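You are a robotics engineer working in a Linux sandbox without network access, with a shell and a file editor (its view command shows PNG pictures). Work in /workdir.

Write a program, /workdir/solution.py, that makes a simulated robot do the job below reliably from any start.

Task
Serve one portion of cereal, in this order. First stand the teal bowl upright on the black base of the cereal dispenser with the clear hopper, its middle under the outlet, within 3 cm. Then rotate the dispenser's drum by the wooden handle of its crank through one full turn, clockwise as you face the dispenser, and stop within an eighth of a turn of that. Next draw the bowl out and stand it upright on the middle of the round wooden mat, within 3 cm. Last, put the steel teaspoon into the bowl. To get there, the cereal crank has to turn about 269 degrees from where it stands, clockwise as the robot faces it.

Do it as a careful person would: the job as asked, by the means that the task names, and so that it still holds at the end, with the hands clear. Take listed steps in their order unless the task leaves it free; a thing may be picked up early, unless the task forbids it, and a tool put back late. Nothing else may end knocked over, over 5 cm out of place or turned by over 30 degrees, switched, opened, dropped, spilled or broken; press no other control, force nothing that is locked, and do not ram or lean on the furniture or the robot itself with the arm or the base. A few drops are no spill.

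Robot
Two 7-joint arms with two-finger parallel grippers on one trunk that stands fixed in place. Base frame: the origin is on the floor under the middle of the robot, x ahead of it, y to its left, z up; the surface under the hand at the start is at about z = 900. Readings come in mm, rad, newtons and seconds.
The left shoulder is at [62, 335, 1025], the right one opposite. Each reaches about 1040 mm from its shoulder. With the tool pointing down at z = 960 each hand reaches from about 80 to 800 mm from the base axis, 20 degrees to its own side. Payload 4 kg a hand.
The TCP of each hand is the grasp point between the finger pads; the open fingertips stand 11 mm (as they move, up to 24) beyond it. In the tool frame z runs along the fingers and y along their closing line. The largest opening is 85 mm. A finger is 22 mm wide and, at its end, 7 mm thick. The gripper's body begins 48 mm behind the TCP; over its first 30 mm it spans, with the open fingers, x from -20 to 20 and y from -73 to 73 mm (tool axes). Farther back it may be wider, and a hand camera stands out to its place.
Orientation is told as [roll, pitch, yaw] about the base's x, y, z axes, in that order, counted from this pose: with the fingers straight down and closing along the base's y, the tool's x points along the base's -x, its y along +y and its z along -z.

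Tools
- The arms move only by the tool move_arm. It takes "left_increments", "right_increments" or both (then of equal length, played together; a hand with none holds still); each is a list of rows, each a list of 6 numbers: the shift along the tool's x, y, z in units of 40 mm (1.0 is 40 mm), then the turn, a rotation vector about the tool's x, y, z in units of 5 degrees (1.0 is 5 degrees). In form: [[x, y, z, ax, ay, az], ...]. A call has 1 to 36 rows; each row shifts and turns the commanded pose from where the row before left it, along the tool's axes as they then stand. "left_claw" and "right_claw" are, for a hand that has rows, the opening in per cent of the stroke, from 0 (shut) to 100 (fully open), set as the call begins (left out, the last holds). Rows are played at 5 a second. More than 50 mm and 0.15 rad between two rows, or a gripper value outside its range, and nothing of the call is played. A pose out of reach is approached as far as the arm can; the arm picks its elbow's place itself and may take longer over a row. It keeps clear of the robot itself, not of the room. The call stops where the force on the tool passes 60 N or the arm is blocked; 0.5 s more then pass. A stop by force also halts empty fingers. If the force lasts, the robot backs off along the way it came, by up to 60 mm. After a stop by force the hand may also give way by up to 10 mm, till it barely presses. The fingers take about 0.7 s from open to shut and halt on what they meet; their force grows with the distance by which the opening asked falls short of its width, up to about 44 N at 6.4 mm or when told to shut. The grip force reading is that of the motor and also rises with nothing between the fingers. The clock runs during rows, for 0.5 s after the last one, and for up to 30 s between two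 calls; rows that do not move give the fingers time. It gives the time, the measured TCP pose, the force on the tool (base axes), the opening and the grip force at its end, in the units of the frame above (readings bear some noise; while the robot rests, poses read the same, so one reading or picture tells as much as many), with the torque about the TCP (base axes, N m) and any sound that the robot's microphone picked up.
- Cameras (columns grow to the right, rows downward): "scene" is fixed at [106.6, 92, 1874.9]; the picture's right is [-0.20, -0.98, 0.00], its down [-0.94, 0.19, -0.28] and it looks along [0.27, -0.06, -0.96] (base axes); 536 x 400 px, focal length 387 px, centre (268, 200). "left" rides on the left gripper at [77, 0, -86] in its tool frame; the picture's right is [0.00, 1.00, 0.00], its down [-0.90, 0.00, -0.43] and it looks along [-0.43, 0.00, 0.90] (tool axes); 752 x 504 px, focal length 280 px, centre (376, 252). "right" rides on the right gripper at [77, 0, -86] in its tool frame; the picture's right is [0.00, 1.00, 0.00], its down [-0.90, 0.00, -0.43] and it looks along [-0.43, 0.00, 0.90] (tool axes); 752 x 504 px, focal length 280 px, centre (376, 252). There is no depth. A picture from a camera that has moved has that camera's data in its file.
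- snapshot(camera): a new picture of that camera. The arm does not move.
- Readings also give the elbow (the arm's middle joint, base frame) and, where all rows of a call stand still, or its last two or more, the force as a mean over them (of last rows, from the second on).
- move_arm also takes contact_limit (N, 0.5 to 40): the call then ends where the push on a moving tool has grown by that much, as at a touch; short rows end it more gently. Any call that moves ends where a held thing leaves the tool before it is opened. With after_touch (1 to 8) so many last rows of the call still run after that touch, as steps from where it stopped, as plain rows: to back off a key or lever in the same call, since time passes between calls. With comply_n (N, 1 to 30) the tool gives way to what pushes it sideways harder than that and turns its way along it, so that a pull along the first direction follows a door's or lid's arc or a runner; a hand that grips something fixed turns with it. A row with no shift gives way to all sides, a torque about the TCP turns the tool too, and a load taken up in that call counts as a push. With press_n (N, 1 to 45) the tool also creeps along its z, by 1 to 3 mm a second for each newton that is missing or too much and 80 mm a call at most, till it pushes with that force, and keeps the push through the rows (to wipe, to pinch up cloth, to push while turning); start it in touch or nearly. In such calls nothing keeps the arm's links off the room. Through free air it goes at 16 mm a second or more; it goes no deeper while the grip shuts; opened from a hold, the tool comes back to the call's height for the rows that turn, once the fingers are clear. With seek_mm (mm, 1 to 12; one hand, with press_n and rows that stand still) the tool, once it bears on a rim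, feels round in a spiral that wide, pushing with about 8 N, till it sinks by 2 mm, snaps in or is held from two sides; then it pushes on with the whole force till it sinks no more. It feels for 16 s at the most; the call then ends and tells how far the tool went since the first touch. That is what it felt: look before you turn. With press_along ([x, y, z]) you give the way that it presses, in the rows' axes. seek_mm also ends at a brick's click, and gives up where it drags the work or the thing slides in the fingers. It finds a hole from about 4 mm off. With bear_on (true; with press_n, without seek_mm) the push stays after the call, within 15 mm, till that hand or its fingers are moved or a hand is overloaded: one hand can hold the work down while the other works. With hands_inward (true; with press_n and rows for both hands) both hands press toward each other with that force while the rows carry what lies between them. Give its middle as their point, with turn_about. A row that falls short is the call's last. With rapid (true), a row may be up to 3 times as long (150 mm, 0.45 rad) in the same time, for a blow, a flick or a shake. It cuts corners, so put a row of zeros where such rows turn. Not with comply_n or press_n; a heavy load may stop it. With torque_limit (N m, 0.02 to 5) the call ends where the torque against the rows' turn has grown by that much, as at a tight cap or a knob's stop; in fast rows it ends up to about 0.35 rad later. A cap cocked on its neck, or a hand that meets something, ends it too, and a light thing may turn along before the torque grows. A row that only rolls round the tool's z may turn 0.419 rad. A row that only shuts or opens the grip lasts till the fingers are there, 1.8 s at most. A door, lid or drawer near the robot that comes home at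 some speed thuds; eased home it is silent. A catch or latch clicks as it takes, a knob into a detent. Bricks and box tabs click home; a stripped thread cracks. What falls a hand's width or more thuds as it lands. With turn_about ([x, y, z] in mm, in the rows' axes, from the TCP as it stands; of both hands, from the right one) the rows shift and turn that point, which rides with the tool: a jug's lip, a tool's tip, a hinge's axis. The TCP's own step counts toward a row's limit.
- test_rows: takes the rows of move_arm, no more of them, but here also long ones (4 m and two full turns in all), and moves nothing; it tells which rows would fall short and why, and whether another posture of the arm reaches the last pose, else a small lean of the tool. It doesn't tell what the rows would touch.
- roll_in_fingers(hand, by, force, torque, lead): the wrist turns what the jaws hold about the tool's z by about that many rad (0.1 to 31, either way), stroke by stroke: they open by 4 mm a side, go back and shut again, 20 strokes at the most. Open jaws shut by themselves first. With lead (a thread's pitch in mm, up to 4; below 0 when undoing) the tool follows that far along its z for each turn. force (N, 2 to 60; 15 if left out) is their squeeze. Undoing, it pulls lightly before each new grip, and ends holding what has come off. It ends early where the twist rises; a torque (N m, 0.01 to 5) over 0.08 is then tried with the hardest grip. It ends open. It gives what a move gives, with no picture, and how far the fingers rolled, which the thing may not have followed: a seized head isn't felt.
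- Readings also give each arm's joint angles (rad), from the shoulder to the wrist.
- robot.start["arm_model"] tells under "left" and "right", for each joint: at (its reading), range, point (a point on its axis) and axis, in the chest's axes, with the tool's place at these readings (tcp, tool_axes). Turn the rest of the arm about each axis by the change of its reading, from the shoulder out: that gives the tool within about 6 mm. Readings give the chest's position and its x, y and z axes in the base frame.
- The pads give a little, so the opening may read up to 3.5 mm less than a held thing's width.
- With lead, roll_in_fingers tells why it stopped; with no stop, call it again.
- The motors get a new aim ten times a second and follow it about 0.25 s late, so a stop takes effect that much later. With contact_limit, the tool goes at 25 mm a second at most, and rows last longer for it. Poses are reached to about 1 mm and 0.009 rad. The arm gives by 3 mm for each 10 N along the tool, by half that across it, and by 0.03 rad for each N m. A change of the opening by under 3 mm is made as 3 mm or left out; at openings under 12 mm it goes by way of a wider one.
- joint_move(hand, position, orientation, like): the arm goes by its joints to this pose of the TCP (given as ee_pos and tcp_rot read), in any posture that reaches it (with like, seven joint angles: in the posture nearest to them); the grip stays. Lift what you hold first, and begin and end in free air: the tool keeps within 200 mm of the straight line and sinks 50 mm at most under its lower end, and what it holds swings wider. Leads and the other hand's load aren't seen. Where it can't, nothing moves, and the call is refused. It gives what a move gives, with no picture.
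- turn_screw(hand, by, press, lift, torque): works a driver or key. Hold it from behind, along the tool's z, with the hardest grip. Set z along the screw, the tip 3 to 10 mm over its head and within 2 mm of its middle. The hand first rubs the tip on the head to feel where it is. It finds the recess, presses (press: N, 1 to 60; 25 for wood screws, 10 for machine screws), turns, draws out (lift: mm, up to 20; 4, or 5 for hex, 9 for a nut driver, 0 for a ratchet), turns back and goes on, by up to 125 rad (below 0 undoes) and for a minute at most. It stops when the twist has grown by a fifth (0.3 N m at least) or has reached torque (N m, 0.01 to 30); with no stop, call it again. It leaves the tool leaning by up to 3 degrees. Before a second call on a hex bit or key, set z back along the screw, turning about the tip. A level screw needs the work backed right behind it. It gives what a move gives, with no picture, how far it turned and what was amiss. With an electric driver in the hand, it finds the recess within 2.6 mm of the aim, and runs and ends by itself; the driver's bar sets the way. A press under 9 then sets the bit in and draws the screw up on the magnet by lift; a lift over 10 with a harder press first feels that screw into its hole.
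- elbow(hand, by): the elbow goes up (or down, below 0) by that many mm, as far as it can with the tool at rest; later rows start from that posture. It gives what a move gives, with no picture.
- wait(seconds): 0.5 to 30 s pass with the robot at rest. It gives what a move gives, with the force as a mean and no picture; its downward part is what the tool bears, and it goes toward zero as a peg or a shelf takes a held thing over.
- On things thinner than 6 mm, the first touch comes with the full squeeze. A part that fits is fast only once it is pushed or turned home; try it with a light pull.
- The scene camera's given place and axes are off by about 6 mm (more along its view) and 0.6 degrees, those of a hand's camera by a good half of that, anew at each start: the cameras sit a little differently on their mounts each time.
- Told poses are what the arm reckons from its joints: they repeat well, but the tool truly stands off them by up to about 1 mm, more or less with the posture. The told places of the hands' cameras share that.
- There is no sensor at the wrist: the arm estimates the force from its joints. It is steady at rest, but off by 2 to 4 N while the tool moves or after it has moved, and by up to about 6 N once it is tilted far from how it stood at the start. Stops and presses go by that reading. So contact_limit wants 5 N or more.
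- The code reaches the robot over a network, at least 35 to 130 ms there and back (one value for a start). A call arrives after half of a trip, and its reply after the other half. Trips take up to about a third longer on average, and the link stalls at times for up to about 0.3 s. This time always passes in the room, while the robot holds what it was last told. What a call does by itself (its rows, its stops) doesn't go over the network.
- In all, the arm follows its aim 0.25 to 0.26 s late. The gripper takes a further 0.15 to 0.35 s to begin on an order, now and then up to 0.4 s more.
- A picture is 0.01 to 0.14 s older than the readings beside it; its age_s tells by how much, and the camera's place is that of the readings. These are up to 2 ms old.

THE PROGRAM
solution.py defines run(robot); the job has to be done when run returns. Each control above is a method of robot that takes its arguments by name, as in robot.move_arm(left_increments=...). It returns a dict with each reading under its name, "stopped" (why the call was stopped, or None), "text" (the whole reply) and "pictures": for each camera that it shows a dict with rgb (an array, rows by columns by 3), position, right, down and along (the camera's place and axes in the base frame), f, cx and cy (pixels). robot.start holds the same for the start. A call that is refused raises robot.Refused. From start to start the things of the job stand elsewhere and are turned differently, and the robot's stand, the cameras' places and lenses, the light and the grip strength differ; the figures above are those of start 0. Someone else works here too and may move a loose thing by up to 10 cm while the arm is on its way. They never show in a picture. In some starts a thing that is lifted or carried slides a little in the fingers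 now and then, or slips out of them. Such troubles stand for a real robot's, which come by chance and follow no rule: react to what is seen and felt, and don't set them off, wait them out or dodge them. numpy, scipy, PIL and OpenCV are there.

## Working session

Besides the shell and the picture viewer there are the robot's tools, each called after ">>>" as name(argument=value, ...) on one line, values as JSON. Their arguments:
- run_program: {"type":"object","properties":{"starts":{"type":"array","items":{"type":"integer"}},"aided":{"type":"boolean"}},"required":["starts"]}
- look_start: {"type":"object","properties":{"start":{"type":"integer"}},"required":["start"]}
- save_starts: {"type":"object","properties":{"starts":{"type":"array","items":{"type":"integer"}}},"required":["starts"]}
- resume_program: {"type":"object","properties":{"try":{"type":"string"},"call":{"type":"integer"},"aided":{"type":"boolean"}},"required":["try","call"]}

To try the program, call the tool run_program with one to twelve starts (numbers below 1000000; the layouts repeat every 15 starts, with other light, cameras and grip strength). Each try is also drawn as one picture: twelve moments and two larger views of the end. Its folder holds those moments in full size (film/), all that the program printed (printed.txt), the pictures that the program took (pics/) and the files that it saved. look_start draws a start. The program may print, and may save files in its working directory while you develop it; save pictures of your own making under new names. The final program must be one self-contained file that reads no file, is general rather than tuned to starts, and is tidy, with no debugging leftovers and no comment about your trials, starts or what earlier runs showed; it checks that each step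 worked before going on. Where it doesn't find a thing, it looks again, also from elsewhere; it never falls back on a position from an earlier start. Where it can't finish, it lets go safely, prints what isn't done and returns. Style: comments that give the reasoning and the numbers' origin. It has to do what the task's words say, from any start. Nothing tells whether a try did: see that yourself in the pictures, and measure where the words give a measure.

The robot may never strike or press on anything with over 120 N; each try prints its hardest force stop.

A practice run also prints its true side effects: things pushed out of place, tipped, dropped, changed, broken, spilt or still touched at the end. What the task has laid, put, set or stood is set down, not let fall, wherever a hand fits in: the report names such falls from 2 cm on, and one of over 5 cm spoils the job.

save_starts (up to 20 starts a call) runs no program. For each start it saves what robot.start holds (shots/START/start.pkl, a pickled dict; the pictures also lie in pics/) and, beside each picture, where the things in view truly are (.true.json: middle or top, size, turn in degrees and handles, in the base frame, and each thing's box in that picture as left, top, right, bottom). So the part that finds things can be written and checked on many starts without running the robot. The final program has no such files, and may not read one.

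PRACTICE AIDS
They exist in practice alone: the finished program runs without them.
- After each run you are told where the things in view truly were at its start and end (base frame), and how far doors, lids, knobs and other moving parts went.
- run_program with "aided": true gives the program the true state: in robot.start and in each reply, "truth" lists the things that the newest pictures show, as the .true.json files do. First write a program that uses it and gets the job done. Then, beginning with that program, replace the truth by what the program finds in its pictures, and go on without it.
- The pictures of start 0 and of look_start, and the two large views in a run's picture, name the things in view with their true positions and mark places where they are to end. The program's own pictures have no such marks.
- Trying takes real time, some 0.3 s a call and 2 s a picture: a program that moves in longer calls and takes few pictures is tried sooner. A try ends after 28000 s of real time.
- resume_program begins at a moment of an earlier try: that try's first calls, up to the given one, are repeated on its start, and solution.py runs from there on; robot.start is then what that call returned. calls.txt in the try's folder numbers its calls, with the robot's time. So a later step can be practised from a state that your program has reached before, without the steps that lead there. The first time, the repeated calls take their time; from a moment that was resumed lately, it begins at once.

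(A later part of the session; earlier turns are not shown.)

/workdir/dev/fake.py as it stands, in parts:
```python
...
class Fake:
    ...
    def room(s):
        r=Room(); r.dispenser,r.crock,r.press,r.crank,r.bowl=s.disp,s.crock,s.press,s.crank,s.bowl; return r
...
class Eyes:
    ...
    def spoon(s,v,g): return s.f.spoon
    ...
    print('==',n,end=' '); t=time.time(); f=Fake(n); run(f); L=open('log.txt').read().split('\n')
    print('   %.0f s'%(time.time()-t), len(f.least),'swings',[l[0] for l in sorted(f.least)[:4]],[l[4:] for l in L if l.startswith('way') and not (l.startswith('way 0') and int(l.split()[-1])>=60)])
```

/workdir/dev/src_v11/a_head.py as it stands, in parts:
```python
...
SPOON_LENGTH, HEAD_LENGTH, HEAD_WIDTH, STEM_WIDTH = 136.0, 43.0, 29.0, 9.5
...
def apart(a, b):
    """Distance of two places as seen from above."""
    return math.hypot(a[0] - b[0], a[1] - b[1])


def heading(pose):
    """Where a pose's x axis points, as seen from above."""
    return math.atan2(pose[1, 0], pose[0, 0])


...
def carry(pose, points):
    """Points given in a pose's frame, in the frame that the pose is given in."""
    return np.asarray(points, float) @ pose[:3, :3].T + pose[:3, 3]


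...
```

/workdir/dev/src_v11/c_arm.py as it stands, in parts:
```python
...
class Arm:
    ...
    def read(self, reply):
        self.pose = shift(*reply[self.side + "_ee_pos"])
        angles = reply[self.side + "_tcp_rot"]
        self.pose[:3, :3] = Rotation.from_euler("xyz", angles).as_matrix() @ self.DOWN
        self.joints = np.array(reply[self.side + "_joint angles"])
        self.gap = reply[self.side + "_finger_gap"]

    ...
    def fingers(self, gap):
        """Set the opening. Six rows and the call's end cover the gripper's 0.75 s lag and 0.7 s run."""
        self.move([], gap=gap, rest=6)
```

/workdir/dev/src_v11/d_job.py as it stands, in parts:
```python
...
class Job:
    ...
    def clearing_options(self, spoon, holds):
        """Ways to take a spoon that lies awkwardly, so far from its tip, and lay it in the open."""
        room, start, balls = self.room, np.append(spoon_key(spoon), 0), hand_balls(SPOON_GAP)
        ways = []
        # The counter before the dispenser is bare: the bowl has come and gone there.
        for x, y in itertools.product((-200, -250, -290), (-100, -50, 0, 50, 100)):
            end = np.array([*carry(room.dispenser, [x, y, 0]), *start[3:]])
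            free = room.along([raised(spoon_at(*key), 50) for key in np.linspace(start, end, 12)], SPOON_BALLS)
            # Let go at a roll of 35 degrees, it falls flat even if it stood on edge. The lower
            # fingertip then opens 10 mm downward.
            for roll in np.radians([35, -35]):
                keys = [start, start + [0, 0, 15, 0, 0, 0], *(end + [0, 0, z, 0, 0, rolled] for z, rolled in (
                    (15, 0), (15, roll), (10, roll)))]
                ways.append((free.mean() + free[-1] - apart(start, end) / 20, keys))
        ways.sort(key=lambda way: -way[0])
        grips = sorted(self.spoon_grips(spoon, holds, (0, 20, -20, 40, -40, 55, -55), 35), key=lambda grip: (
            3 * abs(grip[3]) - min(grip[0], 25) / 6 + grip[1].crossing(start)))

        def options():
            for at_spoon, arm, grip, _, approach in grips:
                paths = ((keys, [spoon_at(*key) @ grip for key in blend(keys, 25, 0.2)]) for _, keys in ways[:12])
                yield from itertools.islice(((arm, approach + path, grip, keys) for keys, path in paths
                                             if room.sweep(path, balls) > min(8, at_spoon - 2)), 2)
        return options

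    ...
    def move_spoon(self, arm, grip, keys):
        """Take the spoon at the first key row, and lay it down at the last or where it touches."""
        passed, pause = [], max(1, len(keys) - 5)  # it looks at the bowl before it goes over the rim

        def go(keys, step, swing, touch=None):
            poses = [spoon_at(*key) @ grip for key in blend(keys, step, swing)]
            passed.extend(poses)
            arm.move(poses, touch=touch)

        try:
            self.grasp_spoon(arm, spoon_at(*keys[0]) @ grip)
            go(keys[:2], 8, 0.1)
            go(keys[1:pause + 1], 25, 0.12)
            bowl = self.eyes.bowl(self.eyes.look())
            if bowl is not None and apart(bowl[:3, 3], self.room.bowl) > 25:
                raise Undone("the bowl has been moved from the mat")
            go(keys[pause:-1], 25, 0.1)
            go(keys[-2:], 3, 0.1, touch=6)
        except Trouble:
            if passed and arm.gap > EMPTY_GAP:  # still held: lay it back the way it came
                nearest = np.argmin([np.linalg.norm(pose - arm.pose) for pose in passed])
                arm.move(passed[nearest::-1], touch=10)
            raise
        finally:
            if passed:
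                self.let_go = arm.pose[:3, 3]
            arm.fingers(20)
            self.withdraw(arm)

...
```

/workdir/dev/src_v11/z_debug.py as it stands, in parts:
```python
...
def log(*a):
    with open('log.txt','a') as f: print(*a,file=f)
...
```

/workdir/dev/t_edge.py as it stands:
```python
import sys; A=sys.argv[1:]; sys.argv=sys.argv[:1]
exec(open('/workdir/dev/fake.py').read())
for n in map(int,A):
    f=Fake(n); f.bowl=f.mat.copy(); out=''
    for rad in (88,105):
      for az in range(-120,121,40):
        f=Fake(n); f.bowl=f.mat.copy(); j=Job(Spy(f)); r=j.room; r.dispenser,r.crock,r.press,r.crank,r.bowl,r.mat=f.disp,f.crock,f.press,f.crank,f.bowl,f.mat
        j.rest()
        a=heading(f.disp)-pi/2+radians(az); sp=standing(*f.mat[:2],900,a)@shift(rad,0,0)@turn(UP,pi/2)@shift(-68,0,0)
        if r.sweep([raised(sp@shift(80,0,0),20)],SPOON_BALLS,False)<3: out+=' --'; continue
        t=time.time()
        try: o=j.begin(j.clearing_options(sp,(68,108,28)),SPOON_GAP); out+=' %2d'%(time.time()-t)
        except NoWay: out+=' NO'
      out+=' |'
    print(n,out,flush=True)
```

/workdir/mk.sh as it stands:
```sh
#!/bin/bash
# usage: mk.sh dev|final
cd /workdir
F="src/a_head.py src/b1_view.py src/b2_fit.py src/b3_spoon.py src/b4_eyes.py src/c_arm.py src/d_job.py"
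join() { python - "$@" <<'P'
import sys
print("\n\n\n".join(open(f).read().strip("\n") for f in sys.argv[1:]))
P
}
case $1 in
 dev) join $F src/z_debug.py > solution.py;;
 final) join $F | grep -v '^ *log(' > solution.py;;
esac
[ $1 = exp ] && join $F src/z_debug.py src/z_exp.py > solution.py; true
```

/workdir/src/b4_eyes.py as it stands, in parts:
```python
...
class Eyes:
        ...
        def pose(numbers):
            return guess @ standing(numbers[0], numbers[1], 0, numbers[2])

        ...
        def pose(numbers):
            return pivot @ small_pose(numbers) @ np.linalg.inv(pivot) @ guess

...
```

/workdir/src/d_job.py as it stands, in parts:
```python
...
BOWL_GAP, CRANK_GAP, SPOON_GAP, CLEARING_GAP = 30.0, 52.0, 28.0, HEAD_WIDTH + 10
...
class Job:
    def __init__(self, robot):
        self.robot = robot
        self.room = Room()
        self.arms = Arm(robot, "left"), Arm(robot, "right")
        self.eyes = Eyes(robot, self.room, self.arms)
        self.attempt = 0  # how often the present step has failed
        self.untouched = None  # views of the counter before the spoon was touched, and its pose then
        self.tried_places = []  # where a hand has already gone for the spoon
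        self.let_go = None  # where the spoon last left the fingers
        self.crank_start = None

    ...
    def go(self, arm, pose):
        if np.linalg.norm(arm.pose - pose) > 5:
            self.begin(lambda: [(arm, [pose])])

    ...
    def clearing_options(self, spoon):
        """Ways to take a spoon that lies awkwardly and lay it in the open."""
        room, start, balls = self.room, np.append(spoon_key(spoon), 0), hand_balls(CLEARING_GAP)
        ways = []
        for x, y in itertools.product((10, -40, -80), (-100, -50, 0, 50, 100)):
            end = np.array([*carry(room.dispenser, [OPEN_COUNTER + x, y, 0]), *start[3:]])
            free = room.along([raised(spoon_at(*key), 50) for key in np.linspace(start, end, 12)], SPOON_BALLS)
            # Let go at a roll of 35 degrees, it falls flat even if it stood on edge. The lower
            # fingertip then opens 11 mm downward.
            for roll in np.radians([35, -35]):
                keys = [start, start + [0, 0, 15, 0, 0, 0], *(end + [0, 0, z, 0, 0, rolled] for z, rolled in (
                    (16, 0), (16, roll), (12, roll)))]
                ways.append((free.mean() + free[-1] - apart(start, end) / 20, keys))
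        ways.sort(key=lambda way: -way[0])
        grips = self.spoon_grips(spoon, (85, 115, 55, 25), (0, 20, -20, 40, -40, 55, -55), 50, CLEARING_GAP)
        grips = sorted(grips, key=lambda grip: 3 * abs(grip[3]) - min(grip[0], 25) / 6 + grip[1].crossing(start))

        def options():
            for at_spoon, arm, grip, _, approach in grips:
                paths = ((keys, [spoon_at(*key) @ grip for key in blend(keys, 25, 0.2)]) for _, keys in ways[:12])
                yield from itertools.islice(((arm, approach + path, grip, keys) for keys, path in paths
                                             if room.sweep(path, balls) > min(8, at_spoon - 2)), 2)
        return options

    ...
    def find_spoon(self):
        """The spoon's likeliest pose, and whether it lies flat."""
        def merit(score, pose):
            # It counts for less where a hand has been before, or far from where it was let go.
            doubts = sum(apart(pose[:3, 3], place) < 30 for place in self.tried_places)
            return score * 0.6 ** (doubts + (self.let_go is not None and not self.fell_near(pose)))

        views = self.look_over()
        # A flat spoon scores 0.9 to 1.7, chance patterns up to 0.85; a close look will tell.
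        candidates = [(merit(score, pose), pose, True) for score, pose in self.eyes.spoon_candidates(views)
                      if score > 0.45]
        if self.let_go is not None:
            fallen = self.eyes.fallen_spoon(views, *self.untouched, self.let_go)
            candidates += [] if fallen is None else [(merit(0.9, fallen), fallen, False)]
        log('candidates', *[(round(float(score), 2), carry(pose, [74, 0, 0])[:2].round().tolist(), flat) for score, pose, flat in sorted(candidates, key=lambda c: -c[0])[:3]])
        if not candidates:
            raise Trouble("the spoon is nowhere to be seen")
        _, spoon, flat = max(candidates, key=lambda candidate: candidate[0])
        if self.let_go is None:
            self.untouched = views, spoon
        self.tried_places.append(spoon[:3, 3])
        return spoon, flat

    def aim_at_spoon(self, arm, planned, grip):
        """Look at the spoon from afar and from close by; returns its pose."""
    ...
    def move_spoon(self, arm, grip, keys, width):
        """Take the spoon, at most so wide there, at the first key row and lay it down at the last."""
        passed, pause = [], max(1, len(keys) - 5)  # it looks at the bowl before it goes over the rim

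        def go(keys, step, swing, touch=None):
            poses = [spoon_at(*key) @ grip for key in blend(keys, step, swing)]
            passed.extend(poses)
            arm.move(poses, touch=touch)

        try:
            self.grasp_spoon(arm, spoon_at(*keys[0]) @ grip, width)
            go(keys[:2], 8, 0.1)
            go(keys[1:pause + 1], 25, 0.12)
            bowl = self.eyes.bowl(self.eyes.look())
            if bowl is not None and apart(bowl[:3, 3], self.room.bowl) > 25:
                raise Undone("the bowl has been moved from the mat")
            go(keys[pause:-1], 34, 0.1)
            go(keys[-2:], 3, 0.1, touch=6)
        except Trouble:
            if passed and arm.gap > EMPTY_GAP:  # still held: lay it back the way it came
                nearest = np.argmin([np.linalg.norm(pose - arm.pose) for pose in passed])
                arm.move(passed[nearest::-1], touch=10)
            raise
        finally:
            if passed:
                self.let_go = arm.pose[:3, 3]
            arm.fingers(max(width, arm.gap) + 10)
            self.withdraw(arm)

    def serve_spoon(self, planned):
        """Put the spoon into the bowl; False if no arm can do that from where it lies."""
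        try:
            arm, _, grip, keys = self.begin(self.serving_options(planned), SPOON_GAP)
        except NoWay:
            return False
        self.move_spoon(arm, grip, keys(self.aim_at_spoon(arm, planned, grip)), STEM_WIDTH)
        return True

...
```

```bash
cd /workdir; python - <<'E'
def sub(f,a,b):
    s=open(f).read(); assert s.count(a)==1,(f,a,s.count(a)); open(f,'w').write(s.replace(a,b))
f='src/d_job.py'
sub(f,'''        self.tried_places = []  # where a hand has already gone for the spoon
''','''        self.empty_places = []  # where a hand has gone for the spoon in vain
''')
sub(f,'''            # It counts for less where a hand has been before, or far from where it was let go.
            doubts = sum(apart(pose[:3, 3], place) < 30 for place in self.tried_places)
''','''            # It counts for less where it was sought in vain, or far from where it was let go.
            doubts = sum(apart(pose[:3, 3], place) < 30 for place in self.empty_places)
''')
sub(f,'''        self.tried_places.append(spoon[:3, 3])
''','''        self.empty_places.append(spoon[:3, 3])  # until it has been lifted from there
''')
sub(f,'''            if passed:
                self.let_go = arm.pose[:3, 3]
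            arm.fingers(max(width, arm.gap) + 10)
''','''            if passed:
                self.empty_places.pop()
                self.let_go, opening = arm.pose[:3, 3], max(arm.gap, STEM_WIDTH) + 10
            arm.fingers(opening)
''')
sub(f,'''        passed, pause = [], max(1, len(keys) - 5)  # it looks at the bowl before it goes over the rim
''','''        passed, opening = [], arm.gap
        pause = max(1, len(keys) - 5)  # here it looks at the bowl, before it goes over the rim
''')
sub(f,'go(keys[pause:-1], 34, 0.1)','go(keys[pause:-1], 25, 0.1)')
sub(f,'opens 11 mm downward','opens 10 mm downward')
sub(f,'(16, 0), (16, roll), (12, roll)','(15, 0), (15, roll), (10, roll)')
sub(f,'''        self.move_spoon(arm, grip, keys(self.aim_at_spoon(arm, planned, grip)), STEM_WIDTH)
''','''        log('serve', arm.side, [np.round([*carry(np.linalg.inv(self.room.dispenser), k[:3])[:2], math.degrees(k[3] - heading(self.room.dispenser))]).astype(int).tolist() for k in keys(planned)[1:-4]])
        self.move_spoon(arm, grip, keys(self.aim_at_spoon(arm, planned, grip)), STEM_WIDTH)
''')
sub('dev/fake.py',"int(l.split()[-1])>=60)])","int(l.split()[-1])>=60)],[l for l in L if l.startswith('serve')])")
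sub('dev/t_edge.py','j.clearing_options(sp,(68,108,28)),SPOON_GAP','j.clearing_options(sp),CLEARING_GAP')
E
./mk.sh dev; (python dev/fake.py 0 1 2 3 4 5 6 7 > /tmp/a.txt 2>&1 & python dev/fake.py 8 9 10 11 12 13 14 >/tmp/b.txt 2>&1; wait); cat /tmp/a.txt /tmp/b.txt | cut -c1-260
```

```text
== 0 Done.
   5 s 77 swings [44, 45, 45, 45] ['4 39 66', '6 32 63', '4 36 65', '1 46 61'] ['serve left [[-231, -174, 2], [-289, 77, -82]]']
== 1 Done.
   10 s 111 swings [38, 44, 45, 47] ['7 26 44', '12 32 38', '3 31 64'] ['serve left [[-229, -99, -179], [-276, 91, -91]]']
== 2 Done.
   6 s 96 swings [49, 50, 59, 65] ['2 32 62', '4 31 61'] ['serve left [[-343, -143, 166], [-309, 228, 268]]']
== 3 Done.
   6 s 85 swings [50, 51, 63, 64] ['2 32 62', '4 13 68', '4 13 68', '4 13 68', '4 13 68', '4 12 68', '4 13 68', '4 13 68', '4 13 68', '3 31 67', '2 42 72'] ['serve right [[-155, -155, -20], [-210, -78, -20], [-184, 132, -33]]']
== 4 Done.
   7 s 91 swings [49, 50, 51, 61] ['2 32 62', '4 13 68', '2 37 64'] ['serve left [[-19, -170, -32], [-210, -170, -32], [-281, 70, -85]]']
== 5 Done.
   15 s 113 swings [47, 48, 52, 56] ['6 51 57', '12 32 57', '12 32 57', '12 32 57', '4 31 63'] ['serve left [[-360, -118, -122], [-316, 228, -90]]']
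== 6 Done.
   5 s 93 swings [44, 45, 47, 50] ['2 32 62', '3 36 61', '4 5 65'] ['serve left [[-199, -184, -104], [-251, -15, -89]]']
== 7 Done.
   7 s 110 swings [41, 41, 44, 45] ['2 32 62', '4 13 68'] ['serve left [[-333, -66, -101], [-287, 258, -98]]']
== 8 Done.
   7 s 113 swings [43, 43, 48, 50] ['2 32 62', '2 36 60', '3 53 64'] ['serve right [[-219, -110, 174], [-256, 185, 284]]']
== 9 Done.
   7 s 114 swings [41, 42, 43, 44] ['2 32 62', '3 31 66'] ['serve right [[-219, -237, -171], [-260, -118, -171], [-193, 153, -65]]']
== 10 Done.
   7 s 108 swings [40, 48, 54, 62] ['2 32 61', '3 31 67'] ['serve right [[-178, -165, -144], [-244, 189, -80]]']
== 11 Done.
   7 s 100 swings [42, 42, 42, 42] ['2 32 62', '2 36 60'] ['serve right [[-340, -16, 91], [-203, 133, -59]]']
== 12 Done.
   6 s 79 swings [48, 49, 53, 58] ['2 32 62', '2 36 60'] ['serve right [[-233, -161, 82], [-310, -81, 82], [-149, 147, -51]]']
== 13 Done.
   6 s 82 swings [49, 49, 49, 51] ['2 32 62', '5 31 64', '1 55 70', '9 38 56'] ['serve left [[-201, -199, -73], [-268, 33, -85]]']
== 14 Done.
   4 s 72 swings [51, 56, 58, 58] ['2 32 62', '4 18 65', '3 28 73'] ['serve left [[-228, -360, -73], [-235, 153, -81]]']
```

```bash
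cd /workdir; (for s in 1 2; do JIT=100 SEED=$s python dev/fake.py 0 1 2 3 4 5 6 7 8 9 10 11 12 13 14; done > /tmp/a.txt 2>&1 & for s in 3 4; do JIT=100 SEED=$s python dev/fake.py 0 1 2 3 4 5 6 7 8 9 10 11 12 13 14; done >/tmp/b.txt 2>&1; wait); cat /tmp/a.txt /tmp/b.txt | grep -c "Done\."; cat /tmp/a.txt /tmp/b.txt | grep -v "Done\.\|swings"; cat /tmp/a.txt /tmp/b.txt | grep swings | awk '{print $1}' | sort -n | tail -3
```

```text
57
== 14 Trying to put the spoon into the bowl: the spoon lay awkwardly and had to be laid in the open first.
Not done: put the spoon into the bowl; leave the crank at its full turn.
== 8 Trying to put the spoon into the bowl: the spoon lay awkwardly and had to be laid in the open first.
Not done: put the spoon into the bowl; leave the crank at its full turn.
== 14 Trying to put the spoon into the bowl: the spoon lay awkwardly and had to be laid in the open first.
Not done: put the spoon into the bowl; leave the crank at its full turn.
15
17
17
```

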